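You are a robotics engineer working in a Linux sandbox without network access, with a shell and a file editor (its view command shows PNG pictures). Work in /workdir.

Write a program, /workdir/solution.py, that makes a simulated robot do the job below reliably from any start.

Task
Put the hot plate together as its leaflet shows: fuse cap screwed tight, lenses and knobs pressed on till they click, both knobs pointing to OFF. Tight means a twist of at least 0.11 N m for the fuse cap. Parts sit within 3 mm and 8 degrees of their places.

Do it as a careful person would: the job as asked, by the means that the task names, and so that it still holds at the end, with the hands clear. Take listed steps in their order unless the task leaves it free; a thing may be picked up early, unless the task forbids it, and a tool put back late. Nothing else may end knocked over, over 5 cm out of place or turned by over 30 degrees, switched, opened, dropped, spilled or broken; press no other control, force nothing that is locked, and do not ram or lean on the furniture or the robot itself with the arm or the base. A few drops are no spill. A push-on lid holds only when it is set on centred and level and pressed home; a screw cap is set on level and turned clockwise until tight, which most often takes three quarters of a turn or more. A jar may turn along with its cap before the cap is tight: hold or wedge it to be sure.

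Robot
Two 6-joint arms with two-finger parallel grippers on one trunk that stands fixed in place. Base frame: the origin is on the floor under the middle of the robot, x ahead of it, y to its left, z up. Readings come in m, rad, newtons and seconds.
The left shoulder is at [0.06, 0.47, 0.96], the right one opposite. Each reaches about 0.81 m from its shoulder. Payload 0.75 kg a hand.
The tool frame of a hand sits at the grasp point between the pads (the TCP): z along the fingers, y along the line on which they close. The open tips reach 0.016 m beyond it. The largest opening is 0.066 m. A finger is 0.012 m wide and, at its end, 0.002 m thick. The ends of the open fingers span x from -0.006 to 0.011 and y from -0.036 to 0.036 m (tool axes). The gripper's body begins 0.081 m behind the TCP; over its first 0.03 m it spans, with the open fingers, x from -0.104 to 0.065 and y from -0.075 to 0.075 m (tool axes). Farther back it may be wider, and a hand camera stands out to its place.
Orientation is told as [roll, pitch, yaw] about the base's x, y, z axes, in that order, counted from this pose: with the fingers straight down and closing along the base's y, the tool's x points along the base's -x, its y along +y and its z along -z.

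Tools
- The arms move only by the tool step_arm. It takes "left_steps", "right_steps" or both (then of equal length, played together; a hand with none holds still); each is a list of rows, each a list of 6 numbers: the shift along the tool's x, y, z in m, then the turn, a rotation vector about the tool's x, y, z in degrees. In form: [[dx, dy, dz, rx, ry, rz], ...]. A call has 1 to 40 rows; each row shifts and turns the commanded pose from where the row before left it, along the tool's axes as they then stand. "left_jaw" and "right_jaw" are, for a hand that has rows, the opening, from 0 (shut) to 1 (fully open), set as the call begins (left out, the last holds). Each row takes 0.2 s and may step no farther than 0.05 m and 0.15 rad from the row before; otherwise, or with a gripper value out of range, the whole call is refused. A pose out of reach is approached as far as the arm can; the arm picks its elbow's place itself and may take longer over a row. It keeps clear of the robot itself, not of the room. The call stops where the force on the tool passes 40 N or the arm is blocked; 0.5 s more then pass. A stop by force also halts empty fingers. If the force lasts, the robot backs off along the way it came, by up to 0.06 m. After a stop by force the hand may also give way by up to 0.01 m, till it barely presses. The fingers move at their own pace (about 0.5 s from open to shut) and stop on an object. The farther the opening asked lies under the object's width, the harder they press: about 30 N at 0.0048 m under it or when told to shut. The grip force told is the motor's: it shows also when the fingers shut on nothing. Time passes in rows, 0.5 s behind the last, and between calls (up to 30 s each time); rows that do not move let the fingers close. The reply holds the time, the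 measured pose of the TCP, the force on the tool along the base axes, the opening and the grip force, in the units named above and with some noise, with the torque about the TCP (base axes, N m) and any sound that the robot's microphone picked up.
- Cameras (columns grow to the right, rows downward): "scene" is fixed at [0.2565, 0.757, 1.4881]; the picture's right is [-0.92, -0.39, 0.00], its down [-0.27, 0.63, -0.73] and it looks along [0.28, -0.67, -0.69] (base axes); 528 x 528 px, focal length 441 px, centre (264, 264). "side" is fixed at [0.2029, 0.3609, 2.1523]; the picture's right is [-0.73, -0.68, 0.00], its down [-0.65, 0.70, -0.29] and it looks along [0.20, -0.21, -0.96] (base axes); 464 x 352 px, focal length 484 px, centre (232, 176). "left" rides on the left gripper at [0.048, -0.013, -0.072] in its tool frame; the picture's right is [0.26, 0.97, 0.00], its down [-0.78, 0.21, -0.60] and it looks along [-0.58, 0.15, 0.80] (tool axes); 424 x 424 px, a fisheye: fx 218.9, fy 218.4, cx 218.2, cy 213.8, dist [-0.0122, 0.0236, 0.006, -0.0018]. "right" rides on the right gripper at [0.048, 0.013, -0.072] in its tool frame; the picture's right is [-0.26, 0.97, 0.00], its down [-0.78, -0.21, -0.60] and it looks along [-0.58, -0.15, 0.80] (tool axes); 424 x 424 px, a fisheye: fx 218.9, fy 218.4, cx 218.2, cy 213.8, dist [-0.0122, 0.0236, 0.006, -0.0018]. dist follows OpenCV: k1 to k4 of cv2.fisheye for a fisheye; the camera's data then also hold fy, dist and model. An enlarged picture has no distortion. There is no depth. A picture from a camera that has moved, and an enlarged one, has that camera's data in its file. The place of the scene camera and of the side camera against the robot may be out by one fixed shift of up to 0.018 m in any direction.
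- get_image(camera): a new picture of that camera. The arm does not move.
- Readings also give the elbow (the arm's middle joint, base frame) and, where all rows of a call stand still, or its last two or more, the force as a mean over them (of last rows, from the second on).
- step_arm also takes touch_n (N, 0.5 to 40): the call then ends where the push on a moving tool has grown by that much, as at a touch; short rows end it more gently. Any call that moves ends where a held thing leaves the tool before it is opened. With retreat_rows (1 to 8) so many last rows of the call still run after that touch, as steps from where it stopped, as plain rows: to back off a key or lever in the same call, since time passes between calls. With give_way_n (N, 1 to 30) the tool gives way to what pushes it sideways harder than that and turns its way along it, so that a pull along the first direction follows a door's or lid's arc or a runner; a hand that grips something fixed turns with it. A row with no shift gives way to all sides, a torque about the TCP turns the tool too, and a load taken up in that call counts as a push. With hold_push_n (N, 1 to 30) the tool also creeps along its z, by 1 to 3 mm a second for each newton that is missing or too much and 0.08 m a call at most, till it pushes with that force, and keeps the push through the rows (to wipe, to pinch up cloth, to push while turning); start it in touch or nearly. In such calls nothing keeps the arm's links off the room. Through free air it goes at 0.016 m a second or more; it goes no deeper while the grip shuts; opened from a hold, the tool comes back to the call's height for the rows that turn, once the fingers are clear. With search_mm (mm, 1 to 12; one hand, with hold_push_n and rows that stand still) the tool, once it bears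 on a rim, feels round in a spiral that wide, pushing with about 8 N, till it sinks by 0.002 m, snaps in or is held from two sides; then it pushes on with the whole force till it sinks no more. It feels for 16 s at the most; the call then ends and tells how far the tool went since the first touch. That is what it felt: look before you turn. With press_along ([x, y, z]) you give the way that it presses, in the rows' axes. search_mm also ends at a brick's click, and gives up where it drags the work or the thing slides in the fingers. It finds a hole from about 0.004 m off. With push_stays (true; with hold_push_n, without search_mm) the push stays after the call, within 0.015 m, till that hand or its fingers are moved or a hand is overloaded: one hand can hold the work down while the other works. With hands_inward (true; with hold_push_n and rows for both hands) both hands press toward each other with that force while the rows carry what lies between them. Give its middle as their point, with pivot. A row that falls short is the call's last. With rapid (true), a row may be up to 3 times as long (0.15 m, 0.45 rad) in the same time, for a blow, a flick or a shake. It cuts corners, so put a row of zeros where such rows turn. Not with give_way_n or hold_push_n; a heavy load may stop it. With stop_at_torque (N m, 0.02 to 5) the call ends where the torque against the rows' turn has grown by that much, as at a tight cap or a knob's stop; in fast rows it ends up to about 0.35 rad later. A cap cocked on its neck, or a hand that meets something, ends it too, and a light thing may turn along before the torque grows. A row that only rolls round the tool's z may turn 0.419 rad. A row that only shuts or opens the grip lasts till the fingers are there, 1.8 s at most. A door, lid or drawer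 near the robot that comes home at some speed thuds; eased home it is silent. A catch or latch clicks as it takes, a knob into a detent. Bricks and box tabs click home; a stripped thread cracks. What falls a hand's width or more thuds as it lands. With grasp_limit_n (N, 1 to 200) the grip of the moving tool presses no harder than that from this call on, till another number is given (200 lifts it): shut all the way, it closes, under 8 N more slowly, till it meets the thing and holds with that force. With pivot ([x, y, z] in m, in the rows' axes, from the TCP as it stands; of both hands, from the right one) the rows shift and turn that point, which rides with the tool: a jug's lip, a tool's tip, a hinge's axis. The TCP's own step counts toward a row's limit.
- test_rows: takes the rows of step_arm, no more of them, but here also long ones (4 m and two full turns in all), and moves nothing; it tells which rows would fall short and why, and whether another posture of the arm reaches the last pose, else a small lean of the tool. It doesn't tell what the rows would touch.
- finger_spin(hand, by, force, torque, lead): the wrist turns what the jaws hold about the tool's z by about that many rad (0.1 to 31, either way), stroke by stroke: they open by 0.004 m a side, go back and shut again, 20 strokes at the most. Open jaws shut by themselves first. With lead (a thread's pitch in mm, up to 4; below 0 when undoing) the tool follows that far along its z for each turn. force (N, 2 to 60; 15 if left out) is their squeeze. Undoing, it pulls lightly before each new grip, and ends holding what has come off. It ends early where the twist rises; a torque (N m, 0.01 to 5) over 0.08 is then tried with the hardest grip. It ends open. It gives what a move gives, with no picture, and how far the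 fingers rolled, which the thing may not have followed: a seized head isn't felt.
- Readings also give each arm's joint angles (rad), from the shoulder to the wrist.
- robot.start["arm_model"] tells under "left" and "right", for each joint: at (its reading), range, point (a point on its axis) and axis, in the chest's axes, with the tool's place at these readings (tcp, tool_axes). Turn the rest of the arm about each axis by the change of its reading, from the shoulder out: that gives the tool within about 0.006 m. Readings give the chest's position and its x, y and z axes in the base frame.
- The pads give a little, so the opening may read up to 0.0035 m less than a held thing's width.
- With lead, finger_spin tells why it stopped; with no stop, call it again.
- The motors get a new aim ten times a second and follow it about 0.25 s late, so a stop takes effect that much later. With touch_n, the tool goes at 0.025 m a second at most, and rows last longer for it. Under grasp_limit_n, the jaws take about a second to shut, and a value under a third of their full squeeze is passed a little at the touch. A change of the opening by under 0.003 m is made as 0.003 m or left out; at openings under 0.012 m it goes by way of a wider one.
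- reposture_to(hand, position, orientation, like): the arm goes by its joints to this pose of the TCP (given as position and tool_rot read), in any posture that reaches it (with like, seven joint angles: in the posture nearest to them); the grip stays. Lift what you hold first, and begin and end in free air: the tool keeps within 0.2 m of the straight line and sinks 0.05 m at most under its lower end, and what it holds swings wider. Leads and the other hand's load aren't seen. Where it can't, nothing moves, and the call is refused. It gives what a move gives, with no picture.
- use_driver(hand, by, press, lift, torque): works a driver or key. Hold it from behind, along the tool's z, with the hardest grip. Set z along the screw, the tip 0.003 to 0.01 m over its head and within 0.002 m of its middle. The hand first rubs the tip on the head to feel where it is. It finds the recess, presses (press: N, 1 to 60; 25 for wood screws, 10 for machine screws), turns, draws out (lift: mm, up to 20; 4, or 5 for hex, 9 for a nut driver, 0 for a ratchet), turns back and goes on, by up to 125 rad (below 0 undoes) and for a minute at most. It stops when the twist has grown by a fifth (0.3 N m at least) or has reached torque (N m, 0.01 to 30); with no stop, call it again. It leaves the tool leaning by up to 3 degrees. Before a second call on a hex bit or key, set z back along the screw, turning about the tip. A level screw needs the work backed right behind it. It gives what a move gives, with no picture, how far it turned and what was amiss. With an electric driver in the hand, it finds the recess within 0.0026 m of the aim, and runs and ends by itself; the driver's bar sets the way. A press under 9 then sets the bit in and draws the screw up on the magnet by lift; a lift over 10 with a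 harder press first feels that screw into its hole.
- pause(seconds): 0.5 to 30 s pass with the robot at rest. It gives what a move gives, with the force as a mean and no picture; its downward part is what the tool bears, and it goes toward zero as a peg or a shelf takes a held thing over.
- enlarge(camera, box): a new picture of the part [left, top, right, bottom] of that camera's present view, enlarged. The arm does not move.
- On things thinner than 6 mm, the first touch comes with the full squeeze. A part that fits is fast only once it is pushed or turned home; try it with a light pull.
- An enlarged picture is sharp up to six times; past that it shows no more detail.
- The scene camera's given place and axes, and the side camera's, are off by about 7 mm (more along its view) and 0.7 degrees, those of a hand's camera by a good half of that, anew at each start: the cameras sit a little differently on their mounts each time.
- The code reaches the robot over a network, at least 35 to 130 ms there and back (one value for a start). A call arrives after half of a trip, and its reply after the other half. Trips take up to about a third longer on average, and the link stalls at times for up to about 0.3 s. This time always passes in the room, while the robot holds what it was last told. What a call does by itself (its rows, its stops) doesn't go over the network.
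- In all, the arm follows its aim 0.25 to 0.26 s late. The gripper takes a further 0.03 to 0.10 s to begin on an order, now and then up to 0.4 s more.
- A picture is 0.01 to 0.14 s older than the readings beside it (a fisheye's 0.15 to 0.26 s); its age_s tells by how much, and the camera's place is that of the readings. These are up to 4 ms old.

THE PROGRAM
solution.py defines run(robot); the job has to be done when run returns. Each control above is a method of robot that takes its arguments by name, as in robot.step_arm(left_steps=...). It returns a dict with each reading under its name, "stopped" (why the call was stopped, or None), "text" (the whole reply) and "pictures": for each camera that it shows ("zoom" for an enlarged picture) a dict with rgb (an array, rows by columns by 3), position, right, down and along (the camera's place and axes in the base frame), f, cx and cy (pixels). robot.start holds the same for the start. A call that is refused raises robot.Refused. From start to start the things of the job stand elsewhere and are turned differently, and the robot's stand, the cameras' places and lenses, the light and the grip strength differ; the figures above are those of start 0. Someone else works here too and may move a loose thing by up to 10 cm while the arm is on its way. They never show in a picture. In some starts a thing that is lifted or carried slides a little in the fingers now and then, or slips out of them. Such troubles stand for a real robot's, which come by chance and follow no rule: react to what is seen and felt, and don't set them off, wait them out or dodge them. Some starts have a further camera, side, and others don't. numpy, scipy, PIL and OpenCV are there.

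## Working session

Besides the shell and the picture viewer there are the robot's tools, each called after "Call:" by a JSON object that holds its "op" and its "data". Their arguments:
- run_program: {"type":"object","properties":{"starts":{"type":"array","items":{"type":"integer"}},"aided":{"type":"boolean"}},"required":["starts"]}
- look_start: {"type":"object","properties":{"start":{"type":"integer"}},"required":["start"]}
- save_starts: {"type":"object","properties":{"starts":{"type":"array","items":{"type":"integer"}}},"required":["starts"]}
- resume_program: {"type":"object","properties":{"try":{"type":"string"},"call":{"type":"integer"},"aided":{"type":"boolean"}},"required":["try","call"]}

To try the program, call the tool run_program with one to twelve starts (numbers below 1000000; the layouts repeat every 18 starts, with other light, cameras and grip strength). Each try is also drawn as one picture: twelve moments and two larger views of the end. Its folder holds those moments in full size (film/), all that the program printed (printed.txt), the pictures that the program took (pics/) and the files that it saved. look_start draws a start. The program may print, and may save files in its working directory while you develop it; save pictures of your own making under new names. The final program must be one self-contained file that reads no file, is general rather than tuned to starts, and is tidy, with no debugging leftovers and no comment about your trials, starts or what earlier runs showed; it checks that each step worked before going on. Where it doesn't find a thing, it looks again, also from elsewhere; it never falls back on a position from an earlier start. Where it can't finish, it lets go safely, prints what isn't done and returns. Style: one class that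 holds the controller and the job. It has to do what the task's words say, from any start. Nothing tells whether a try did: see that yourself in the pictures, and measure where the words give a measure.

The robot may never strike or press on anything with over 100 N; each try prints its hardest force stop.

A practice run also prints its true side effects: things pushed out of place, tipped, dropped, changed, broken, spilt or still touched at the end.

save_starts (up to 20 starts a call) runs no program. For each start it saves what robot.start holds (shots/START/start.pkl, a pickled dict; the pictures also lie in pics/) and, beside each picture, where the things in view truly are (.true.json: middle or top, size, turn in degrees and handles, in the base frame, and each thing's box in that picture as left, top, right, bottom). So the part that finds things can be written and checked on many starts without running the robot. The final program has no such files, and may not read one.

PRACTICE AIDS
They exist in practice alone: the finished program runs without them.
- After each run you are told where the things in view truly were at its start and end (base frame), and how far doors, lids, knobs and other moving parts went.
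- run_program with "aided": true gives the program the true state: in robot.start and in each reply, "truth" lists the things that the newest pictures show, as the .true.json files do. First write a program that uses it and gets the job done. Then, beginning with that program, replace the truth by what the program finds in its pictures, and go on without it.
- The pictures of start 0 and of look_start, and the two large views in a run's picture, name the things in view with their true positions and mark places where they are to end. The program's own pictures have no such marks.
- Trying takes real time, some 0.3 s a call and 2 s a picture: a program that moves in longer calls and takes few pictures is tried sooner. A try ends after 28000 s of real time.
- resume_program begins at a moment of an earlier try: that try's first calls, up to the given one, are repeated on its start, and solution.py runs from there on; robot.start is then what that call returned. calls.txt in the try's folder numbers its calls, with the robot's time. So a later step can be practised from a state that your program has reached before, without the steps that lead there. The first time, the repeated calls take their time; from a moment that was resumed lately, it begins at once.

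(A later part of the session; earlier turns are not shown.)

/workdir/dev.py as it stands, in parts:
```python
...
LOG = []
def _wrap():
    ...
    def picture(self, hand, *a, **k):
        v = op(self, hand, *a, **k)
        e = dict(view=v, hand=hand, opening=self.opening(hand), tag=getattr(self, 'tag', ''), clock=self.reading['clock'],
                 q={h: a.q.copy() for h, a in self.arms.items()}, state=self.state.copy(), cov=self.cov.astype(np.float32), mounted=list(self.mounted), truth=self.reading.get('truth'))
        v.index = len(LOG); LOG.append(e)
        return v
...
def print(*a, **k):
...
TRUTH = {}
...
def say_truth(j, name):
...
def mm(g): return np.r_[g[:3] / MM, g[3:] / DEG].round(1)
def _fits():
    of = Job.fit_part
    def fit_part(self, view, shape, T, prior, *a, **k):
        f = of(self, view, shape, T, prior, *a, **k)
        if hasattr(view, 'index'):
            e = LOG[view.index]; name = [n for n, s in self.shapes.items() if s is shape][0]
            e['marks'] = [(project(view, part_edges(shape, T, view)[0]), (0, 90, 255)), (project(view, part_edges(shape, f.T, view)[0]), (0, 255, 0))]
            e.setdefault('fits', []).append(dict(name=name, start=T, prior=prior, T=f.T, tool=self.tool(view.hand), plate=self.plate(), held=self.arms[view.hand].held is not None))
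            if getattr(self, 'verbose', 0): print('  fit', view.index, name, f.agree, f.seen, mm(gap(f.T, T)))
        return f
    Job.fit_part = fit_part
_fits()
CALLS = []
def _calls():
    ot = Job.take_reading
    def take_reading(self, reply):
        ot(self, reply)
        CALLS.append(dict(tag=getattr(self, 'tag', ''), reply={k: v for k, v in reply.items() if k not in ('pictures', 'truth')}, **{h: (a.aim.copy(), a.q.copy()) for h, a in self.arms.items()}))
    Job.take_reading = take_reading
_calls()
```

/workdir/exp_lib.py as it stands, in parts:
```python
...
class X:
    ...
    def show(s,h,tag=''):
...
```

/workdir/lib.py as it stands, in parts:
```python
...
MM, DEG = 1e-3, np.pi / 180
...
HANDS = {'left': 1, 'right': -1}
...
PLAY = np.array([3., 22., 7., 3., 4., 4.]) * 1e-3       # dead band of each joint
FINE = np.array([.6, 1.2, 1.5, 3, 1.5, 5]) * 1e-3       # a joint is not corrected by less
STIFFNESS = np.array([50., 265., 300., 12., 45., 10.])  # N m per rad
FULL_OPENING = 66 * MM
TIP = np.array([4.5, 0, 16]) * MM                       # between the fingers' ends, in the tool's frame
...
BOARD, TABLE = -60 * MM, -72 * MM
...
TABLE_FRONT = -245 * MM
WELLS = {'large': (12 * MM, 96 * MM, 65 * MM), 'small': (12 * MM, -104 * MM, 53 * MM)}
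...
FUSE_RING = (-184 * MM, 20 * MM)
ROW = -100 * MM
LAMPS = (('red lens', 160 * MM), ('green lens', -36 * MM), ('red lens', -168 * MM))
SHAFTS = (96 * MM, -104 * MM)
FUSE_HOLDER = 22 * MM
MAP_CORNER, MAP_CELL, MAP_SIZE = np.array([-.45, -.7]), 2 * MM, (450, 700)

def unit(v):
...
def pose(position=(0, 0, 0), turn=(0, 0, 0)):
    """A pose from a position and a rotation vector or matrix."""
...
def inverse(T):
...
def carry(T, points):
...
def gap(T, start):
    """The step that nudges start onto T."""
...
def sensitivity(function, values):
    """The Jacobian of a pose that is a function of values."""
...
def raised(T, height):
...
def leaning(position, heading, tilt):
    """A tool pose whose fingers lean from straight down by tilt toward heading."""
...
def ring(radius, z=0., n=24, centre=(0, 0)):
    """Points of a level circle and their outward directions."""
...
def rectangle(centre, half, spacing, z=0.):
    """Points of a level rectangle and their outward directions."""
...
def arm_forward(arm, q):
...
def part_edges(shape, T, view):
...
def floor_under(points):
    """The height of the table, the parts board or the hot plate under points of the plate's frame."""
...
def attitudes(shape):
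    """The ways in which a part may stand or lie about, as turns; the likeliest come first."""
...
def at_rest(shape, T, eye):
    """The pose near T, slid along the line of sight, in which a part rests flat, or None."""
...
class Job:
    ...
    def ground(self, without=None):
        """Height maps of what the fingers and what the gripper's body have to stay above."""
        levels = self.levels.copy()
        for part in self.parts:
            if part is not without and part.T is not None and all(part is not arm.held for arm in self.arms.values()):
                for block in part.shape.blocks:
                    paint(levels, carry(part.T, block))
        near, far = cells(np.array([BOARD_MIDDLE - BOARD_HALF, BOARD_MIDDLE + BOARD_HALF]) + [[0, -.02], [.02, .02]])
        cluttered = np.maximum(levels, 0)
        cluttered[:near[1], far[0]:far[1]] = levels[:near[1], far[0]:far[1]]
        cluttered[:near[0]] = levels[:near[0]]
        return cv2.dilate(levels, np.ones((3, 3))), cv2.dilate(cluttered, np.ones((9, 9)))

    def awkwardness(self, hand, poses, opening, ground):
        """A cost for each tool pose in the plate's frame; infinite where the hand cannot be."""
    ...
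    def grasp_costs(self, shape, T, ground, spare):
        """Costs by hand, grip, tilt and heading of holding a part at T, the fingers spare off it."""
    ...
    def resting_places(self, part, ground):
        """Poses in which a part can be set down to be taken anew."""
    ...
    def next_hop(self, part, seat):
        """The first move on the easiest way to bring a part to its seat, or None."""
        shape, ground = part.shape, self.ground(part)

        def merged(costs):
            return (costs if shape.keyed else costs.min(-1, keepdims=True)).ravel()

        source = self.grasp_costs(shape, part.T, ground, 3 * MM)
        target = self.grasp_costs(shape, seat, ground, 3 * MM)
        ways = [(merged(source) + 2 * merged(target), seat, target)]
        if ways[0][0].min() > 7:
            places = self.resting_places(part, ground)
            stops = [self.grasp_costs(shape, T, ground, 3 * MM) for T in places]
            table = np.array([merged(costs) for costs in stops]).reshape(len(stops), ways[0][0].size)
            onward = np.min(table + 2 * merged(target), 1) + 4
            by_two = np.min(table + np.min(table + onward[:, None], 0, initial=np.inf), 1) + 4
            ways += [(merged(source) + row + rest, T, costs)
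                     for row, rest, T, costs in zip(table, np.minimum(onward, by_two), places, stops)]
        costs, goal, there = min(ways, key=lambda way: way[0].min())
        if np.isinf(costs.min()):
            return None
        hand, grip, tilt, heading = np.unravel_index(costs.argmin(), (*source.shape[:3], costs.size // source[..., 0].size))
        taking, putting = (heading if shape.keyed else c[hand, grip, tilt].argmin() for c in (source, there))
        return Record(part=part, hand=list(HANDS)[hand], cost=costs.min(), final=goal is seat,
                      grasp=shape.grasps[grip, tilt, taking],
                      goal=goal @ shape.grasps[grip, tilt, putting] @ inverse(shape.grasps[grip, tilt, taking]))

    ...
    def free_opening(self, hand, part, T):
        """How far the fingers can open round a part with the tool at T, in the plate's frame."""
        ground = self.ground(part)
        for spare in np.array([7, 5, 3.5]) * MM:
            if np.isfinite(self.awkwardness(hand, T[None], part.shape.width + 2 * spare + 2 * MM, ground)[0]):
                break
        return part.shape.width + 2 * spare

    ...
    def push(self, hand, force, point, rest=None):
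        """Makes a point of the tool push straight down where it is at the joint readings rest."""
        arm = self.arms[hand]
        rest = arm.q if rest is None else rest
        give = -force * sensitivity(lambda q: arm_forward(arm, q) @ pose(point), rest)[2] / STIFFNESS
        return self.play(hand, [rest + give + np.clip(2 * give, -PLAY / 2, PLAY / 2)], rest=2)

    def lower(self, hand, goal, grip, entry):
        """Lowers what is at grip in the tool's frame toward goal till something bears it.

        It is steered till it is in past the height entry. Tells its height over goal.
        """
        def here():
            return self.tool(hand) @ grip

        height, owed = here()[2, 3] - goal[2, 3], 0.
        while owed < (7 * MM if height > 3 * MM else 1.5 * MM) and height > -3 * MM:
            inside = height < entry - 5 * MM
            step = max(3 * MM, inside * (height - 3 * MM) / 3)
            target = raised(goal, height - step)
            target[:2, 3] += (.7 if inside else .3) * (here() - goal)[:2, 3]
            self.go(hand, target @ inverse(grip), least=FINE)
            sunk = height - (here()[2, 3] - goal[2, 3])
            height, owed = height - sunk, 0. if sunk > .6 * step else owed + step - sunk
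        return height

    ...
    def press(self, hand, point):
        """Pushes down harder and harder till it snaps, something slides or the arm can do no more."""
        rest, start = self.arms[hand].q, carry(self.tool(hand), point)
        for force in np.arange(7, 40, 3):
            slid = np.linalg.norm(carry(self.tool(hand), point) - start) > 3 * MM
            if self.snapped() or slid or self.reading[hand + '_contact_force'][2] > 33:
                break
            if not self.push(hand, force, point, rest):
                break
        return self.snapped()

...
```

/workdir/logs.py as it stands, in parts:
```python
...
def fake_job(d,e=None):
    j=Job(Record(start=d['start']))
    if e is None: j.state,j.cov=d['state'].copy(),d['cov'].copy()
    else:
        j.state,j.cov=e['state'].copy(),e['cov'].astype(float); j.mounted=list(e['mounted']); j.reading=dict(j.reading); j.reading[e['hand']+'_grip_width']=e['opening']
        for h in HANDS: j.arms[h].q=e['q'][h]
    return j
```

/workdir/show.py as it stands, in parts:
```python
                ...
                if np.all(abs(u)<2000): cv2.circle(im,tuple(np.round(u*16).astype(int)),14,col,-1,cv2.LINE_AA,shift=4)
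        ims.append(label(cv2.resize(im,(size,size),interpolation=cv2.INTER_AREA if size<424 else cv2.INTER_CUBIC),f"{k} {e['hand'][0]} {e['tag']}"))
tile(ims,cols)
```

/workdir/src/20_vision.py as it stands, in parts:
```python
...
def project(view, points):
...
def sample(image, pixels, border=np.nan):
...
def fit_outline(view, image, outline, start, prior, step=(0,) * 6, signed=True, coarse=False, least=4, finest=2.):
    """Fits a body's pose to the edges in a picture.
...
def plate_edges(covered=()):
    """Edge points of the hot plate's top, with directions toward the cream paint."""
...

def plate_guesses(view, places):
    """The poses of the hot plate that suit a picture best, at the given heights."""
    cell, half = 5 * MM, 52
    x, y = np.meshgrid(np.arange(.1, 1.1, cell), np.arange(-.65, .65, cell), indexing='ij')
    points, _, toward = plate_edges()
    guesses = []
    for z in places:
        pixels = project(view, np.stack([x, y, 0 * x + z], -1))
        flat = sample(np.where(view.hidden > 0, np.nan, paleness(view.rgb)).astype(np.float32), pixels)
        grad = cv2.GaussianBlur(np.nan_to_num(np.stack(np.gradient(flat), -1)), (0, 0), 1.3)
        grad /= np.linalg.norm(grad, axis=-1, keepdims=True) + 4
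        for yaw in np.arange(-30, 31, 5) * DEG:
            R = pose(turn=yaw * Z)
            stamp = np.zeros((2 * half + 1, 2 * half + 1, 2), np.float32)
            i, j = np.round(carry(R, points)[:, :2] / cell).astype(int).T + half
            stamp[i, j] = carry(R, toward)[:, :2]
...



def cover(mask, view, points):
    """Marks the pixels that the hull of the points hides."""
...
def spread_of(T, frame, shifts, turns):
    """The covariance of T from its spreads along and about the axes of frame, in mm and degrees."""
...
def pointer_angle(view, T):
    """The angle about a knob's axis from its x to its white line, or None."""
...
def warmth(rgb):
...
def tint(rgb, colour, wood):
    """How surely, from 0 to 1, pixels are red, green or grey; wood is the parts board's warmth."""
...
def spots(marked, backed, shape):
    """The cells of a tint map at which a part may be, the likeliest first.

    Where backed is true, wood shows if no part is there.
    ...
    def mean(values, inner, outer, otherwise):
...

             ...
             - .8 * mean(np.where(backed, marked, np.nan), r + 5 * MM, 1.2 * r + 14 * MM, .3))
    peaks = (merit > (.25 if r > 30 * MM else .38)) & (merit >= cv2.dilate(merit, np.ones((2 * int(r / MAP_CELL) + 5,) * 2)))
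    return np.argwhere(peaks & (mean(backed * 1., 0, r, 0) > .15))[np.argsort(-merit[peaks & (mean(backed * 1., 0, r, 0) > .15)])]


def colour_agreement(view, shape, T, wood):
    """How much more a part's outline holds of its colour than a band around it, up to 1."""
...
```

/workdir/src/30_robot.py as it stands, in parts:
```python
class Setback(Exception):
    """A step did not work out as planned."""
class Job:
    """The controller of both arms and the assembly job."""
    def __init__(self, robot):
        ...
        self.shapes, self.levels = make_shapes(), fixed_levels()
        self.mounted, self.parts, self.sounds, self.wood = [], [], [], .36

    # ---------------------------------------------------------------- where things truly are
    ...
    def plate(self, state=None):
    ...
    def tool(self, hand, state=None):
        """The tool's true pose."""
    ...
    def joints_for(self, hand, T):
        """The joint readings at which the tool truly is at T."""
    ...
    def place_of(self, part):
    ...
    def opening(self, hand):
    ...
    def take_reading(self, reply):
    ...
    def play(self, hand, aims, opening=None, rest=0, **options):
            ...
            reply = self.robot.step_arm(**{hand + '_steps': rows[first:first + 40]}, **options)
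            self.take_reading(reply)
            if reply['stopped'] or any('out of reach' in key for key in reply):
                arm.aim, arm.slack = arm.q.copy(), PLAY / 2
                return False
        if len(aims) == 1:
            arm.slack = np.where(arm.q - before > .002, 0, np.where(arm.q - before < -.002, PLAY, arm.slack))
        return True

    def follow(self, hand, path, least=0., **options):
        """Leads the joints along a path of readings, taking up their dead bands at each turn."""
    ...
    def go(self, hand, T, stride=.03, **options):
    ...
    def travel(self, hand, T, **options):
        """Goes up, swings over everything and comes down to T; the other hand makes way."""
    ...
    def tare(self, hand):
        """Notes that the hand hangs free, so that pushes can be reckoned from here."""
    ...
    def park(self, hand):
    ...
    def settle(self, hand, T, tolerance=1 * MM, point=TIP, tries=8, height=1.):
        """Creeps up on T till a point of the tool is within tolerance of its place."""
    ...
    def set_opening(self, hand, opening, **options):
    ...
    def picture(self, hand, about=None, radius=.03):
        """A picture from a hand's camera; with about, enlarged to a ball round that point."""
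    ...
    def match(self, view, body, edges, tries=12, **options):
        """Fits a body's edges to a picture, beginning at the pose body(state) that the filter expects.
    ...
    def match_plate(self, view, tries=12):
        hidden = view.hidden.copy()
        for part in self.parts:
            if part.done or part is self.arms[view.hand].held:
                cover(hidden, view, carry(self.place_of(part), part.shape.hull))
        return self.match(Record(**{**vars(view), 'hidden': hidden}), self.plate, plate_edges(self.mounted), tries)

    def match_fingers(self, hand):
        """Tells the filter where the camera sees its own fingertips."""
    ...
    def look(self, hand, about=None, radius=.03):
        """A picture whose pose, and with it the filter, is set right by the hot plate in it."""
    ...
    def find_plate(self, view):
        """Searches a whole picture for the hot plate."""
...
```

```bash
cd /workdir && cp -r src tmp/src_ctx4 && cat > src/35_find.py <<'E'

    # ---------------------------------------------------------------- finding the parts

    def fit_part(self, view, shape, T, prior):
        """Fits a part's outline, and gives the fit a merit by which to compare it with others."""
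        holder = carry(self.plate(), [ROW, FUSE_HOLDER, 8 * MM])
        sunk = shape.kind == 'fuse' and np.linalg.norm((T[:3, 3] - holder)[:2]) < 8 * MM

        def outline(T):
            edges = part_edges(shape, T, view)
            return [column[edges[0][:, 2] >= min(holder[2], edges[0][:, 2].max())] for column in edges] if sunk else edges

        fit = fit_outline(view, view.rgb, outline, T, prior, signed=False, coarse=True, least=10,
                          finest=3. if view.dist is None else 2.)
        fit.colour = None if shape.kind in ('element', 'fuse') else colour_agreement(view, shape, fit.T, self.wood)
        fit.pointer = pointer_angle(view, fit.T) if shape.kind == 'knob' else None
        fit.merit = fit.share + fit.agree / 250 + (fit.colour or 0) + .3 * (fit.pointer is not None)
        fit.T = fit.T @ pose(turn=(fit.pointer or 0) * Z)
        fit.sure = (fit.share > (.57 if shape.large else .48) and (fit.colour is None or fit.colour > .4)
                    and fit.seen > .5 * len(outline(fit.T)[0]))
        return fit

    def fit_loose(self, view, shape, T, shifts, turns):
        """Fits a part that lies about; resting flat is preferred where it suits the picture."""
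        fit = self.fit_part(view, shape, T, spread_of(T, pose(carry(T, shape.middle)), shifts, turns))
        back = inverse(self.plate())
        T = at_rest(shape, back @ fit.T, carry(back, view.T[:3, 3]))
        if T is None:
            return fit
        T = self.plate() @ T
        flat = self.fit_part(view, shape, T, spread_of(T, pose(T[:3, 3]), (2, 2, .6), (.6, .6, 3)))
        flat.merit += .15 if shape.large else .38
        return max(fit, flat, key=lambda fit: fit.merit)

    def best_fit(self, view, shape, middle, expected=None):
        """The best fit of a part, lying any way up, whose middle is near a point."""
        fits = [] if expected is None else [self.fit_loose(view, shape, expected, 3, 4)]
        for turns in attitudes(shape):
            if not shape.large or not any(fit.sure and fit.share > .63 for fit in fits):
                for turn in turns:
                    T = pose(middle, self.state[3] * Z) @ turn @ pose(-shape.height / 2 * Z)
                    fits.append(self.fit_loose(view, shape, T, 8 if shape.large else 4, (8, 8, 12)))
        return max(fits, key=lambda fit: fit.merit)

    def note(self, part, fit):
        """Keeps where a part was seen. What looks the same when turned keeps its former turn."""
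        T = inverse(self.plate()) @ fit.T
        if part.shape.kind == 'fuse' and T[:3, 2] @ (Z if T[2, 2] ** 2 > .25 else part.T[:3, 2]) < 0:
            T = T @ pose(part.shape.height * Z, np.pi * X)
        if not part.shape.keyed or part.shape.kind == 'knob' and fit.pointer is None:
            R = T[:3, :3].T @ part.T[:3, :3]
            T = T @ pose(turn=np.arctan2(R[1, 0] - R[0, 1], R[0, 0] + R[1, 1]) * Z)
        part.T, part.merit = T, fit.merit

    def top_view(self, view, height):
        """Points at a height over the furniture, their colours where nothing known is in the way,
        and whether furniture lies behind them."""
        hidden = view.hidden.copy()
        known = [carry(part.T, part.shape.hull) for part in self.parts if part.merit] + plate_marks()
        for hull in known:
            cover(hidden, view, carry(self.plate(), hull))
        points = np.dstack([np.moveaxis(np.indices(MAP_SIZE), 0, -1) * MAP_CELL + MAP_CORNER, np.zeros(MAP_SIZE)])
        points[..., 2] = floor_under(points) + height
        sight = carry(inverse(self.plate()), view.T[:3, 3]) - points
        colours = sample(np.where(hidden[..., None] > 0, np.nan, view.rgb), project(view, carry(self.plate(), points)))

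        def crossing(z):
            return points + sight * ((z - points[..., 2]) / sight[..., 2])[..., None]

        unseen = (unit(sight)[..., 2] < .68) | (points[..., 0] < TABLE_FRONT - 25 * MM) | (abs(points[..., 1]) > .53)
        for z in np.linspace(BOARD, 0, 7):
            unseen |= (points[..., 2] < z) & (floor_under(crossing(z)) == 0)
        colours[unseen] = np.nan
        return points, colours, crossing(TABLE)[..., 0] > TABLE_FRONT

    def spots_for(self, view, shape):
        """Points of the plate's frame at which a picture shows the colour and size of a part."""
        points, colours, backed = self.top_view(view, .7 * shape.height)
        floor, light = np.where(np.isfinite(colours[..., 0]), floor_under(points), np.nan), colours.mean(-1)
        if np.sum(floor == BOARD) > 2000:
            self.wood = max(np.percentile(warmth(colours[floor == BOARD]), 65), .15)
        marked = tint(colours, shape.colour, self.wood)
        if shape.colour == 'grey' and np.any(floor == 0):
            marked[floor == 0] *= np.clip(4 - 5 * light[floor == 0] / np.median(light[floor == 0]), 0, 1)
        return [points[tuple(cell)] - .2 * shape.height * Z for cell in spots(marked, backed, shape)]

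    def identify(self, hand, view, shape, spot):
        """Takes what is at a spot for the part, of that colour and size, that suits it best."""
        spot = carry(self.plate(), spot)
        if not shape.large:
            view = self.picture(hand, spot, 35 * MM)
        fits = {name: self.best_fit(view, rival, spot) for name, rival in self.shapes.items()
                if (rival.colour, rival.large, rival.kind == 'fuse') == (shape.colour, shape.large, shape.kind == 'fuse')}
        name, fit = max(fits.items(), key=lambda item: item[1].merit * item[1].sure)
        kin = [part for part in self.parts if part.name == name and not part.done]
        same = [part for part in kin if part.merit and np.linalg.norm(
            carry(self.place_of(part), part.shape.middle) - carry(fit.T, part.shape.middle)) < 1.7 * part.shape.radius]
        if fit.sure and kin:
            part = min(same or kin, key=lambda part: part.merit)
            if fit.merit > part.merit:
                self.note(part, fit)

    def sight(self, hand, parts):
        """Looks out for parts from where a hand is: by their colours, and where they were last."""
        view, tried = self.look(hand), []
        for part in parts:
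            last = carry(part.T, part.shape.height / 2 * Z)
            toward = carry(self.plate(), last)
            if (part.hint and not part.merit and unit(view.T[:3, 3] - toward)[2] > .8
                    and sample(view.hidden, project(view, toward[None]), 1.)[0] == 0):
                self.identify(hand, view, part.shape, last)
            if part.merit and part.shape.kind in ('fuse', 'bowl', 'element') or part.merit > 2:
                continue
            for spot in self.spots_for(view, part.shape)[:4]:
                kind = part.shape.colour, part.shape.large, part.shape.kind == 'fuse'
                if all(other != kind or np.linalg.norm(spot - at) > part.shape.radius for other, at in tried):
                    tried.append((kind, spot))
                    self.identify(hand, view, part.shape, spot)
                if part.merit > 2:
                    break

    def vantage(self, hand, x, y, z, heading, tilt):
        side = HANDS[hand]
        return self.plate() @ leaning([x, y * side, z], heading * side * DEG, tilt * DEG)

    def locate_plate(self):
        for x, y, z in ((.4, .14, 1.05), (.32, .1, 1.), (.45, .2, 1.), (.36, .25, 1.1), (.5, .1, 1.1)):
            for hand, side in HANDS.items():
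                self.travel(hand, leaning([x, y * side, z], -25 * DEG * side, 15 * DEG), rest=1)
                if self.find_plate(self.picture(hand)):
                    return hand
        raise Setback('the hot plate was not found')

    def survey(self):
        """Finds the hot plate and the parts, and learns how far each arm is off its readings."""
        for hand in sorted(HANDS, key=self.locate_plate().__ne__):
            for count, vantage in enumerate(VANTAGES[:6]):
                self.travel(hand, self.vantage(hand, *vantage), rest=1)
                self.sight(hand, [part for part in self.parts if count and (part.name != 'fuse' or count < 3)])
            for y in (.05, .13, -.02):
                self.travel(hand, self.vantage(hand, -.09, y, .045, -45, 25), opening=33 * MM, rest=1)
                self.look(hand)
                if self.match_fingers(hand):
                    break

    def search(self, part):
        """Looks for a part from where the hands are, then from one place after another."""
        for hand, arm in self.arms.items():
            if not arm.parked:
                self.sight(hand, [part])
        places = [(hand, self.vantage(hand, *vantage)) for hand in HANDS for vantage in VANTAGES]
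        places.sort(key=lambda place: np.linalg.norm((place[1] - self.place_of(part))[:2, 3]))
        for hand, T in places:
            if part.merit:
                return
            self.travel(hand, T, opening=FULL_OPENING, rest=1)
            self.sight(hand, [part])
        if not part.merit:
            raise Setback('it was not found')
E
python3 - <<'E'
p='/workdir/src/00_head.py'; s=open(p).read()
s=s.replace("""MAP_CORNER,""","""# The leaflet's steps: the part, its seat, and how far over that it begins to go in.
STEPS = ([(size + ' bowl', (x, y, -22 * MM), 22 * MM) for size, (x, y, _) in WELLS.items()]
         + [(size + ' element', (x, y, -16 * MM), 16 * MM) for size, (x, y, _) in WELLS.items()]
         + [('fuse', (ROW, FUSE_HOLDER, -28 * MM), 36 * MM), ('fuse cap', (ROW, FUSE_HOLDER, 4 * MM), 16 * MM)]
         + [(name, (ROW, y, 0), 10 * MM) for name, y in LAMPS] + [('knob', (ROW, y, 0), 12 * MM) for y in SHAFTS])
# Where the left hand looks from (the right one opposite): x, y, z, heading and tilt in degrees.
VANTAGES = ((-.11, .14, .22, -25, 15), (-.2, .1, .13, 5, 15), (-.2, .3, .16, 0, 15), (-.06, .3, .16, -20, 25),
            (.04, .31, .16, -20, 30), (-.1, .16, .12, -80, 20), (-.06, .05, .15, -35, 25), (-.14, .42, .15, 10, 15),
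            (-.15, .2, .1, -30, 10), (-.16, 0, .1, -50, 15))
MAP_CORNER,""",1)
open(p,'w').write(s)
p='/workdir/src/20_vision.py'; s=open(p).read()
s=s.replace('''def plate_guesses(''','''def plate_marks():
    """The hulls of what is dark or coloured on the bare hot plate."""
    marks = [ring(r + 2 * MM, centre=(x, y))[0] for x, y, r in WELLS.values()]
    marks += [rectangle((x + r + 30 * MM, y), (14 * MM, 23 * MM), 5 * MM)[0] for x, y, r in WELLS.values()]
    return marks + [np.vstack([ring(14 * MM, z, centre=(ROW, y))[0] for z in (0, 8 * MM)])
                    for y in (FUSE_HOLDER, *(y for _, y in LAMPS))]


def plate_guesses(''')
s=s.replace("""    peaks = (merit > (.25 if r > 30 * MM else .38)) & (merit >= cv2.dilate(merit, np.ones((2 * int(r / MAP_CELL) + 5,) * 2)))
    return np.argwhere(peaks & (mean(backed * 1., 0, r, 0) > .15))[np.argsort(-merit[peaks & (mean(backed * 1., 0, r, 0) > .15)])]
""","""    peaks = merit >= cv2.dilate(merit, np.ones((2 * int(r / MAP_CELL) + 5,) * 2))
    peaks &= (merit > (.25 if shape.large else .38)) & (mean(backed * 1., 0, r, 0) > .15)
    return np.argwhere(peaks)[np.argsort(-merit[peaks])]
""")
open(p,'w').write(s)
p='/workdir/src/30_robot.py'; s=open(p).read()
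s=s.replace("""        self.mounted, self.parts, self.sounds, self.wood = [], [], [], .36
""","""        self.sounds, self.wood = [], .36
        # A part's T is its pose in the plate's frame; its merit tells how well it was seen there (0: not at all).
        self.parts = [Record(name=name, shape=self.shapes[name], T=pose([*FUSE_RING, BOARD]), hint=name == 'fuse',
                             merit=0., done=False) for name, _, _ in STEPS]
""")
s=s.replace("plate_edges(self.mounted), tries)","plate_edges(mounted), tries)")
s=s.replace("""        hidden = view.hidden.copy()
        for part in self.parts:
            if part.done or part is self.arms[view.hand].held:
                cover(hidden, view, carry(self.place_of(part), part.shape.hull))
""","""        hidden = view.hidden.copy()
        mounted = [part.name for part in self.parts if part.done]
        for part in self.parts:
            if part.merit and floor_under(part.T[:3, 3]) == 0 or part is self.arms[view.hand].held:
                cover(hidden, view, carry(self.place_of(part), part.shape.hull))
""")
s=s.replace("""            self.take_reading(reply)
            if reply['stopped'] or any('out of reach' in key for key in reply):
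                arm.aim, arm.slack = arm.q.copy(), PLAY / 2
                return False
""","""            self.take_reading(reply)
            stopped = reply['stopped'] or any('out of reach' in key for key in reply)
            if stopped:
                arm.aim, arm.slack = arm.q.copy(), PLAY / 2
            if arm.held and self.opening(hand) < max(.4 * arm.held.shape.width, arm.held.shape.width - 4.5 * MM):
                self.lose(hand)
            if stopped:
                return False
""")
s=s.replace("""    def follow(self""","""    def lose(self, hand):
        \"\"\"Notes that a hand's part has slipped out, and where it may have fallen.\"\"\"
        part = self.arms[hand].held
        part.T, part.merit, part.hint = inverse(self.plate()) @ self.place_of(part), 0., True
        part.T[2, 3] = min(part.T[2, 3], floor_under(part.T[:3, 3]))
        self.arms[hand].held = None
        raise Setback('it slipped out of the fingers')

    def follow(self""")
open(p,'w').write(s)
p='/workdir/src/40_plan.py'; s=open(p).read()
s=s.replace("part is not without and part.T is not None and","part is not without and part.merit and")
s+='''
    def best_goal(self, hand, goal, free):
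        """The pose nearest to goal, if free turned about the vertical, to which the held part can be brought."""
        part = self.arms[hand].held
        yaws = np.arange(-180, 180, 10) * DEG if free else np.zeros(1)
        middle = carry(goal, part.shape.middle)
        goals = np.array([pose(middle, yaw * Z) @ pose(-middle) @ goal for yaw in yaws])
        costs = self.awkwardness(hand, goals @ inverse(part.in_hand), part.shape.width + 4 * MM, self.ground(part))
        costs += .5 * abs(yaws) + .5 * (yaws != 0)
        return goals[costs.argmin()] if np.isfinite(costs.min()) else None

    def best_stroke(self, part):
        """The hand, and its poses in the plate's frame, for turning a part clockwise where it stands."""
        costs = self.grasp_costs(part.shape, part.T, self.ground(part), 4 * MM)
        worst = np.maximum.accumulate([np.roll(costs, k, -1) for k in range(13)])
        lengths = np.arange(13).reshape(-1, 1, 1, 1, 1)
        worst = np.where(lengths < 3, np.inf, worst + 20 / (lengths + 1))
        length, hand, grip, tilt, first = np.unravel_index(worst.argmin(), worst.shape)
        if np.isinf(worst.min()):
            raise Setback('no hand can turn it')
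        return list(HANDS)[hand], part.T @ part.shape.grasps[grip, tilt, first - np.arange(length + 1)]

    def best_lean(self, part, top):
        """The hand, and its fingertips' most upright pose in the plate's frame, for reaching a point."""
        ground, ways = self.ground(part), []
        for hand, arm in self.arms.items():
            outward = carry(inverse(self.plate()), arm.shoulder) - top
            heading = np.arctan2(-outward[1], -outward[0])
            poses = np.array([leaning(top, heading, tilt) for tilt in np.arange(0, 45, 2.5) * DEG])
            costs = self.awkwardness(hand, poses @ pose(-TIP), 0, ground)
            ways.append((costs.min() + .3 * arm.parked, hand, poses[costs.argmin()]))
        cost, hand, T = min(ways, key=lambda way: way[0])
        if np.isinf(cost):
            raise Setback('no hand reaches it')
        return hand, T
'''
s=s.replace("""        if np.isinf(costs.min()):
            return None
        hand, grip""","""        if np.isinf(costs.min()):
            raise Setback('no hand can take it as it lies')
        hand, grip""")
s=s.replace("to its seat, or None.","to its seat.")
open(p,'w').write(s)
E
cat > src/50_handle.py <<'E'

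    # ---------------------------------------------------------------- handling

    def close_look(self, hand, part, doubt, anchor=True):
        """A picture that shows a part well."""
        shape = part.shape
        if anchor or shape.large:
            view = self.look(hand)
        if shape.large:
            return view
        return self.picture(hand, carry(self.place_of(part), shape.middle), np.hypot(shape.radius, shape.height / 2) + doubt)

    def check_place(self, hand, part):
        """Measures a loose part anew, whichever way up it is."""
        view = self.close_look(hand, part, 10 * MM)
        T = self.place_of(part)
        fit = self.best_fit(view, part.shape, carry(T, part.shape.height / 2 * Z), T)
        if not fit.sure:
            part.merit, part.hint = 0., True
            raise Setback('it is not where it was')
        self.note(part, fit)

    def check_grip(self, hand, shifts, turns):
        """Measures how the held part sits in the fingers; if it has slid, more widely."""
        part = self.arms[hand].held
        view = self.close_look(hand, part, 6 * MM)
        T, pads = self.place_of(part), self.tool(hand) @ pose(TIP - 3 * MM * Z)
        fits = [self.fit_part(view, part.shape, T, spread_of(T, pads, shifts, turns))]
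        if fits[0].share < .55:
            for turn in (0, -15, 15, -35, 35):
                slid = pads @ pose(turn=turn * DEG * Y) @ inverse(pads) @ T
                fits.append(self.fit_part(view, part.shape, slid, spread_of(slid, pads, (4, .5, 4), (3, 10, 6))))
                fits[-1].merit -= .1
        fit = max(fits, key=lambda fit: fit.merit)
        if fit.share < .35:
            raise Setback('it cannot be made out in the fingers')
        part.in_hand = inverse(self.tool(hand)) @ fit.T

    def free_opening(self, hand, part, T):
        """How far the fingers can open round a part with the tool at T, in the plate's frame."""
        ground = self.ground(part)
        for spare in np.array([7, 5, 3.5]) * MM:
            if np.isfinite(self.awkwardness(hand, T[None], part.shape.width + 2 * spare + 2 * MM, ground)[0]):
                break
        return part.shape.width + 2 * spare

    def take(self, hop):
        hand, part, shape = hop.hand, hop.part, hop.part.shape

        def grasp():
            return self.plate() @ part.T @ hop.grasp

        planned = part.T @ hop.grasp
        self.travel(hand, raised(grasp(), 45 * MM), opening=self.free_opening(hand, part, planned), rest=1)
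        self.check_place(hand, part)
        moved = gap(part.T @ hop.grasp, planned)
        if np.linalg.norm(moved[:3]) > 5 * MM or np.linalg.norm(moved[3:]) > 8 * DEG:
            raise Setback('it lies otherwise than was thought')
        clear = carry(self.place_of(part), shape.hull)[:, 2].max() + 7 * MM - carry(grasp(), TIP)[2]
        self.go(hand, raised(grasp(), min(clear, 45 * MM)), rest=1)
        view, T = self.close_look(hand, part, 5 * MM, anchor=False), self.place_of(part)
        fit = self.fit_part(view, shape, T, spread_of(T, pose(T[:3, 3]), (1.5, 1.5, 1), (1, 1, 1.5)))
        if fit.share < .35:
            raise Setback('it is not where it was')
        self.note(part, fit)
        self.settle(hand, raised(grasp(), min(clear, 45 * MM)), 1.5 * MM, height=.3)
        self.go(hand, raised(grasp(), 2.5 * MM), stride=5 * MM)
        if (self.tool(hand) - grasp())[2, 3] > 9 * MM:
            raise Setback('something is in the way of the fingers')
        self.settle(hand, grasp(), 1 * MM, tries=4)
        part.in_hand = inverse(self.tool(hand)) @ self.place_of(part)
        part.in_hand[1, 3] = inverse(hop.grasp)[1, 3]
        self.set_opening(hand, 0)
        if abs(self.opening(hand) - shape.width) > min(3 * MM, .6 * shape.width):
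            self.set_opening(hand, self.free_opening(hand, part, planned))
            raise Setback('the fingers missed it')
        self.arms[hand].held = part
        self.go(hand, raised(self.tool(hand), 30 * MM), stride=8 * MM, rest=1)

    def push(self, hand, force, point, rest=None):
        """Makes a point of the tool push straight down where it is at the joint readings rest."""
        arm = self.arms[hand]
        rest = arm.q if rest is None else rest
        give = -force * sensitivity(lambda q: arm_forward(arm, q) @ pose(point), rest)[2] / STIFFNESS
        return self.play(hand, [rest + give + np.clip(2 * give, -PLAY / 2, PLAY / 2)], rest=2)

    def lower(self, hand, goal, grip, entry):
        """Lowers what is at grip in the tool's frame toward goal till something bears it.

        It is steered till it is in past the height entry. Tells its height over goal.
        """
        def here():
            return self.tool(hand) @ grip

        height, owed = here()[2, 3] - goal[2, 3], 0.
        while owed < (7 * MM if height > 3 * MM else 1.5 * MM) and height > -3 * MM:
            inside = height < entry - 5 * MM
            step = max(3 * MM, inside * (height - 3 * MM) / 3)
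            target = raised(goal, height - step)
            target[:2, 3] += (.7 if inside else .3) * (here() - goal)[:2, 3]
            self.go(hand, target @ inverse(grip), least=FINE)
            sunk = height - (here()[2, 3] - goal[2, 3])
            height, owed = height - sunk, 0. if sunk > .6 * step else owed + step - sunk
        return height

    def bring(self, hand, goal, entry, free):
        """Carries the held part to over the place where it enters. Tells the goal as it can be reached."""
        part = self.arms[hand].held
        for _ in range(3):
            self.travel(hand, raised(self.plate() @ goal, entry + 18 * MM) @ inverse(part.in_hand), rest=1)
            self.check_grip(hand, (1.5, .5, 1.5), (3, 4, 5))
            best = self.best_goal(hand, goal, free)
            if best is None or np.allclose(best, goal):
                break
            goal = best
        return best

    def set_in(self, hand, goal, entry):
        """Lowers the held part onto or into its place, trying round about where it catches."""
        part = self.arms[hand].held

        def over(height):
            return raised(self.plate() @ goal, entry + height) @ inverse(part.in_hand)

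        for shift in np.vstack([np.zeros((2, 3)), ring(1.2 * MM, 0, 4)[0]]):
            self.go(hand, over(8 * MM), stride=6 * MM)
            self.settle(hand, over(6 * MM), 1.5 * MM, part.in_hand[:3, 3], height=.3)
            self.check_grip(hand, (.8, .3, .8), (1, 1.5, 1))
            self.settle(hand, pose(shift) @ over(3 * MM), .8 * MM, part.in_hand[:3, 3], height=.3)
            self.tare(hand)
            height = self.lower(hand, pose(shift) @ self.plate() @ goal, part.in_hand, entry)
            if 3.5 * MM < height < entry - 1 * MM:
                height = self.lower(hand, self.plate() @ goal, part.in_hand, entry)
            if height < 3.5 * MM:
                return
            self.push(hand, 0, TIP)
            self.go(hand, raised(self.tool(hand), entry + 10 * MM - height), stride=4 * MM)
        raise Setback('it does not go in')

    def let_go(self, hand):
        arm = self.arms[hand]
        part = arm.held
        self.push(hand, 1.5, TIP)
        part.T = inverse(self.plate()) @ self.place_of(part)
        here, arm.held = self.tool(hand), None
        self.set_opening(hand, self.free_opening(hand, part, inverse(self.plate()) @ here))
        for height in (4, 12, 35):
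            self.go(hand, raised(here, height * MM), stride=8 * MM)

    def put_aside(self, hand):
        """Sets the held part down where there is room."""
        part = self.arms[hand].held
        for place in [part.T, *self.resting_places(part, self.ground(part))]:
            goal = self.best_goal(hand, place, False)
            if goal is not None:
                self.travel(hand, raised(self.plate() @ goal, 12 * MM) @ inverse(part.in_hand), rest=1)
                self.lower(hand, self.plate() @ goal, part.in_hand, 0.)
                return self.let_go(hand)
        raise Setback('there is no place to set it down')

    def move(self, hop, entry):
        """Takes a part and sets it down at the hop's goal."""
        hand, part = hop.hand, hop.part
        self.take(hop)
        goal = self.bring(hand, hop.goal, entry, part.shape.kind != 'element')
        if goal is None:
            raise Setback('it cannot be set in as it is held')
        self.set_in(hand, goal, entry)
        if hop.final and part.shape.kind in ('lens', 'knob'):
            self.press(hand, part.in_hand[:3, 3], 24)
        self.let_go(hand)

    # ---------------------------------------------------------------- making fast

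    def snapped(self):
        return [sound for sound in ['pop', *self.sounds] if sound in ('snap', 'pop')][-1] == 'snap'

    def press(self, hand, point, most, rocking=0):
        """Pushes down harder and harder, without drifting aside, till it snaps or something gives way.

        At the full force it then rocks for so many steps.
        """
        arm, start = self.arms[hand], carry(self.tool(hand), point)
        rest, trim, force = arm.q, np.zeros(3), 4.
        sideways = np.linalg.pinv(sensitivity(lambda q: arm_forward(arm, q) @ pose(point), rest)[:2] * [1, 0, 0, 2, 2, 0])
        sideways = sideways * np.c_[[1, 0, 0, 2, 2, 0]]
        for count in range(int(most / 2.5) + rocking):
            drift = carry(self.tool(hand), point) - start
            if self.snapped() or drift[2] < -3 * MM or np.linalg.norm(drift[:2]) > 5 * MM:
                break
            hard = self.reading[hand + '_contact_force'][2] > most
            force += -1 if hard else 2.5
            trim -= .7 * drift
            rock = .9 * MM * np.array([np.cos(count), np.sin(count)]) * (count > most / 2.5)
            if hard and not rocking or not self.push(hand, min(force, most + 6), point, rest + sideways @ (trim[:2] + rock)):
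                break

    def press_home(self, part, seat):
        """Presses on a part's top with shut fingers till it clicks."""
        hand, top = self.best_lean(part, carry(seat, part.shape.height * Z))
        grip = pose(TIP + 4 * MM * X * min(1, np.arccos(min(1, -top[2, 2])) / .1))
        self.travel(hand, raised(self.plate() @ top, 12 * MM) @ inverse(grip), opening=0, rest=1)
        self.look(hand)
        for shift in np.vstack([np.zeros(3), ring(1.2 * MM, 0, 4)[0]]):
            goal = pose(shift) @ self.plate() @ top
            self.settle(hand, raised(goal, 5 * MM) @ inverse(grip), 1 * MM, height=.3)
            self.tare(hand)
            if self.lower(hand, goal, grip, 0.) < -2.5 * MM:
                break
            self.press(hand, grip[:3, 3], 31, rocking=8)
            self.push(hand, 1.5, grip[:3, 3])
            self.go(hand, raised(self.tool(hand), 10 * MM), stride=5 * MM)
            if self.snapped():
                break
        self.go(hand, raised(self.tool(hand), 30 * MM), stride=8 * MM, opening=part.shape.width + 20 * MM)
        return hand

    def straddle(self, hand, part, T):
        """Brings the open fingers round a part that stands on the hot plate."""
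        self.travel(hand, raised(self.plate() @ T, 30 * MM), opening=part.shape.width + 14 * MM, rest=1)
        self.look(hand)
        self.settle(hand, raised(self.plate() @ T, 20 * MM), 2 * MM, height=.3)
        self.go(hand, raised(self.plate() @ T, 3 * MM), stride=6 * MM)

    def stroke(self, hand, part, poses, squeeze):
        """Grips at the first pose, turns through the others and opens. Tells the last twist."""
        self.settle(hand, self.plate() @ poses[0], 1 * MM, tries=4)
        self.tare(hand)
        self.set_opening(hand, 0, grasp_limit_n=squeeze)
        gripped = abs(self.opening(hand) - part.shape.width) < 3 * MM
        if gripped:
            self.follow(hand, [self.joints_for(hand, raised(self.plate() @ T, -1 * MM)) for T in poses[1:]], rest=2)
        twist = -self.tool(hand)[:3, 2] @ self.reading[hand + '_torque']
        self.set_opening(hand, part.shape.width + 14 * MM, grasp_limit_n=200)
        if not gripped:
            raise Setback('the fingers missed it')
        return twist

    def screw_tight(self, part, seat):
        """Turns the cap clockwise till it holds against the fingers twice running."""
        part.T = raised(seat, -2 * MM)
        hand, poses = self.best_stroke(part)
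        self.straddle(hand, part, poses[0])
        held = 0
        for _ in range(200 // len(poses)):
            held = held + 1 if self.stroke(hand, part, poses[:5] if held else poses, 22) > TIGHT else 0
            if held == 2:
                break
            self.go(hand, self.plate() @ poses[0], stride=2 * MM)
        self.go(hand, raised(self.tool(hand), 35 * MM), stride=8 * MM)
        part.T, part.tight = raised(seat, -4 * MM), held == 2
        return hand

    def turn_to_off(self, part, seat):
        """Turns a knob back by what its line is off, and by what the fingers lose."""
        off = np.arctan2(part.T[1, 0], part.T[0, 0])
        part.T = seat @ pose(turn=off * Z)
        hand, poses = self.best_stroke(part)
        turn = -np.sign(off) * min(abs(off) + 3 * DEG, 10 * DEG * (len(poses) - 1))
        spare = int((len(poses) - 1 - abs(turn) / (10 * DEG)) / 2)
        first = poses[spare if off > 0 else -1 - spare]
        self.straddle(hand, part, first)
        turns = [seat @ pose(turn=angle * Z) @ inverse(seat) for angle in np.linspace(0, turn, 5)]
        self.stroke(hand, part, np.array(turns) @ first, 200)
        self.go(hand, raised(self.tool(hand), 35 * MM), stride=8 * MM, rest=1)
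        return hand
E
cat > src/60_job.py <<'E'

    # ---------------------------------------------------------------- the job

    def check_seat(self, hand, part, seat):
        """Looks at a part that ought to be at its seat."""
        self.set_opening(hand, max(self.opening(hand), part.shape.width + 14 * MM))
        view, T = self.close_look(hand, part, 8 * MM), self.place_of(part)
        fit = self.fit_part(view, part.shape, T, spread_of(T, pose(T[:3, 3]), (1.5, 1.5, 1.5), (2, 2, 3)))
        if fit.share < .4 or part.shape.kind == 'knob' and fit.pointer is None:
            return self.check_place(hand, part)
        self.note(part, fit)

    def at_seat(self, part, seat):
        miss = gap(part.T, seat)
        low = -7 * MM if part.shape.kind == 'cap' else -3 * MM
        return (np.linalg.norm(miss[:2]) < 2.6 * MM and low < miss[2] < 3 * MM and part.T[2, 2] > np.cos(6 * DEG)
                and (part.shape.kind != 'element' or abs(miss[5]) < 6 * DEG))

    def next_action(self, part, seat, entry):
        """Does the next thing that a part needs, and looks at the outcome. Tells whether it needed nothing."""
        kind = part.shape.kind
        if not part.merit:
            self.search(part)
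        if not self.at_seat(part, seat):
            hop = self.next_hop(part, seat)
            self.move(hop, entry if hop.final else 0.)
            if not hop.final:
                return False
            hand = hop.hand
        elif kind in ('lens', 'knob') and not self.snapped():
            hand = self.press_home(part, seat)
        elif kind == 'cap' and not part.tight:
            hand = self.screw_tight(part, seat)
        elif kind == 'knob' and abs(np.arctan2(part.T[1, 0], part.T[0, 0])) > 4 * DEG:
            hand = self.turn_to_off(part, seat)
        else:
            return True
        self.check_seat(hand, part, seat)
        return False

    def back_off(self):
        """Brings the hands out of whatever went wrong, and sets down what they hold."""
        for hand, arm in self.arms.items():
            if not arm.parked:
                self.go(hand, raised(self.tool(hand), 25 * MM), stride=8 * MM)
            if arm.held:
                self.put_aside(hand)

    def mount(self, name, seat, entry):
        part = max((part for part in self.parts if part.name == name and not part.done),
                   key=lambda part: (part.merit > 0, part.T[1, 3]))
        self.sounds, reason, troubled = [], 'it took too many tries', False
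        for _ in range(16):
            try:
                if troubled:
                    self.back_off()
                troubled, part.done = False, self.next_action(part, seat, entry)
            except Setback as setback:
                troubled, reason = True, setback
                print(f'{name}: {setback}')
            if part.done:
                return
        raise Setback(f'{name}: {reason}')

    def run(self):
        try:
            self.survey()
            for name, place, entry in STEPS:
                self.mount(name, pose(place), entry)
            print('The hot plate is put together.')
        except (Setback, self.robot.Refused) as setback:
            print(f'Stopped ({setback}). Not done:', ', '.join(part.name for part in self.parts if not part.done))
            self.back_off()
        for hand, arm in self.arms.items():
            if not arm.parked:
                self.park(hand)
E
cat > src/90_run.py <<'E'


def run(robot):
    Job(robot).run()
E
python3 - <<'E'
p='/workdir/src/30_robot.py'; s=open(p).read()
s=s.replace("merit=0., done=False)","merit=0., tight=False, done=False)")
open(p,'w').write(s)
p='/workdir/src/00_head.py'; s=open(p).read()
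s=s.replace("# The leaflet's steps","TIGHT = .18     # N m as read, with the wrist's friction\n# The leaflet's steps")
open(p,'w').write(s)
p='/workdir/dev.py'; s=open(p).read()
s=s.replace("mounted=list(self.mounted)","mounted=[p.name for p in self.parts if p.done], parts=[(p.name,p.T.copy(),p.merit,p.done) for p in self.parts]")
a=s.index("def _fits():"); b=s.index("CALLS = []")
s=s[:a]+'''def _fits():
    def mark(self, view, shape, f, T=None):
        if hasattr(view, 'index'):
            e = LOG[view.index]; name = [n for n, s in self.shapes.items() if s is shape][0]
            if f.merit >= e.get('best', -9): e['best'] = f.merit; e['marks'] = [(project(view, part_edges(shape, f.T, view)[0]), (0, 255, 0) if f.sure else (255, 0, 255))]; e['note'] = f'{name} {f.share:.2f}'
            e.setdefault('fits', []).append(dict(name=name, start=T, T=f.T, tool=self.tool(view.hand), plate=self.plate(), held=self.arms[view.hand].held is not None))
            return name
    of, ob = Job.fit_part, Job.best_fit
    def fit_part(self, view, shape, T, prior):
        f = of(self, view, shape, T, prior)
        if not getattr(self, 'inbest', 0):
            mark(self, view, shape, f, T); print(f'    fit #{view.index} {f.share:.2f}', *mm(gap(f.T, T)))
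        return f
    def best_fit(self, view, shape, middle, expected=None):
        self.inbest = 1; f = ob(self, view, shape, middle, expected); self.inbest = 0; name = mark(self, view, shape, f, expected); T = inverse(self.plate()) @ f.T
        if f.sure or expected is not None: print(f'    best #{view.index} {name} {f.sure} s{f.share:.2f} m{f.merit:.2f}', (T[:3, 3] / MM).round(0), 'tilt %.0f' % (np.arccos(np.clip(T[2, 2], -1, 1)) / DEG), *(mm(gap(f.T, expected))[:3] if expected is not None else []))
        return f
    Job.fit_part, Job.best_fit = fit_part, best_fit
_fits()
def _steps():
    def wrap_(name, before=None, after=None):
        o = getattr(Job, name)
        def f(self, *a, **k):
            if before: before(self, *a)
            r = o(self, *a, **k)
            if after: after(self, r, *a)
            return r
        setattr(Job, name, f)
    def start(j, name, seat, entry): j.tag = name; print('=====', name, 't', round(j.reading['clock']), 'call', len(CALLS))
    def end(j, r, name, seat, entry):
        if TRUTH: say_truth(j, name)
    tilt = lambda T: round(np.arccos(min(1, -T[2, 2])) / DEG)
    wrap_('mount', start, end)
    wrap_('next_hop', None, lambda j, h, *a: print('  hop', h.hand, f'cost {h.cost:.1f}', 'final' if h.final else (h.goal[:3, 3] / MM).round(), 'tilt', tilt(h.part.T @ h.grasp), '>', tilt(h.goal @ h.grasp)))
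    wrap_('take', None, lambda j, r, h: print('  taken', round(j.opening(h.hand) / MM, 1), j.reading[h.hand + '_finger_force']))
    wrap_('lower', None, lambda j, r, h, goal, grip, e: print('  lowered', *mm(gap(j.tool(h) @ grip, goal))[:3], 'F', j.reading[h + '_contact_force'][2]))
    wrap_('press', lambda j, h, p, *a: setattr(j, 'p0', (len(CALLS), carry(j.tool(h), p))), lambda j, r, h, p, *a: print('  pressed', j.snapped(), 'n', len(CALLS) - j.p0[0], 'drift', ((carry(j.tool(h), p) - j.p0[1]) / MM).round(1), 'F', j.reading[h + '_contact_force'][2], j.sounds))
    wrap_('stroke', None, lambda j, r, h, part, poses, s: print(f'  stroke n{len(poses)} tilt {tilt(poses[0])} twist {r:.2f}'))
    wrap_('check_seat', None, lambda j, r, h, part, seat: print('  seat', *mm(gap(part.T, seat)), j.sounds))
    wrap_('match_fingers', None, lambda j, r, h: print('  fingers', h, r))
    wrap_('search', lambda j, p: print('  search', p.name))
    wrap_('look', None, lambda j, v, *a: v.anchored or print(f'    unanchored #{v.index}', v.match[:2]))
    wrap_('survey', None, lambda j, r: print('surveyed', *[f'{p.name} {(p.T[:3, 3] / MM).round().astype(int).tolist()} m{p.merit:.1f};' for p in j.parts]))
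    op = Job.play
    def play(self, hand, *a, **k):
        r = op(self, hand, *a, **k)
        if not r: print('    STOP call', len(CALLS), self.reading['stopped'], [k for k in self.reading if 'reach' in k])
        return r
    Job.play = play
_steps()
'''+s[b:]
open(p,'w').write(s)
p='/workdir/show.py'; s=open(p).read()
s=s.replace("""{e['tag']}"))""","""{e.get('note',e['tag'])}"))""")
open(p,'w').write(s)
p='/workdir/logs.py'; s=open(p).read()
s=s.replace("j.mounted=list(e['mounted']); ","").replace("        for h in HANDS: j.arms[h].q=e['q'][h]","        for h in HANDS: j.arms[h].q=e['q'][h]\n        for p,(n,T,m,dn) in zip(j.parts,e.get('parts',[])): p.T,p.merit,p.done=T,m,dn")
open(p,'w').write(s)
E
echo "def body(j): j.run()" > full.py; ./build.sh full.py; python3 -m pyflakes lib.py 2>/dev/null | head
```

```text
(no output)
```

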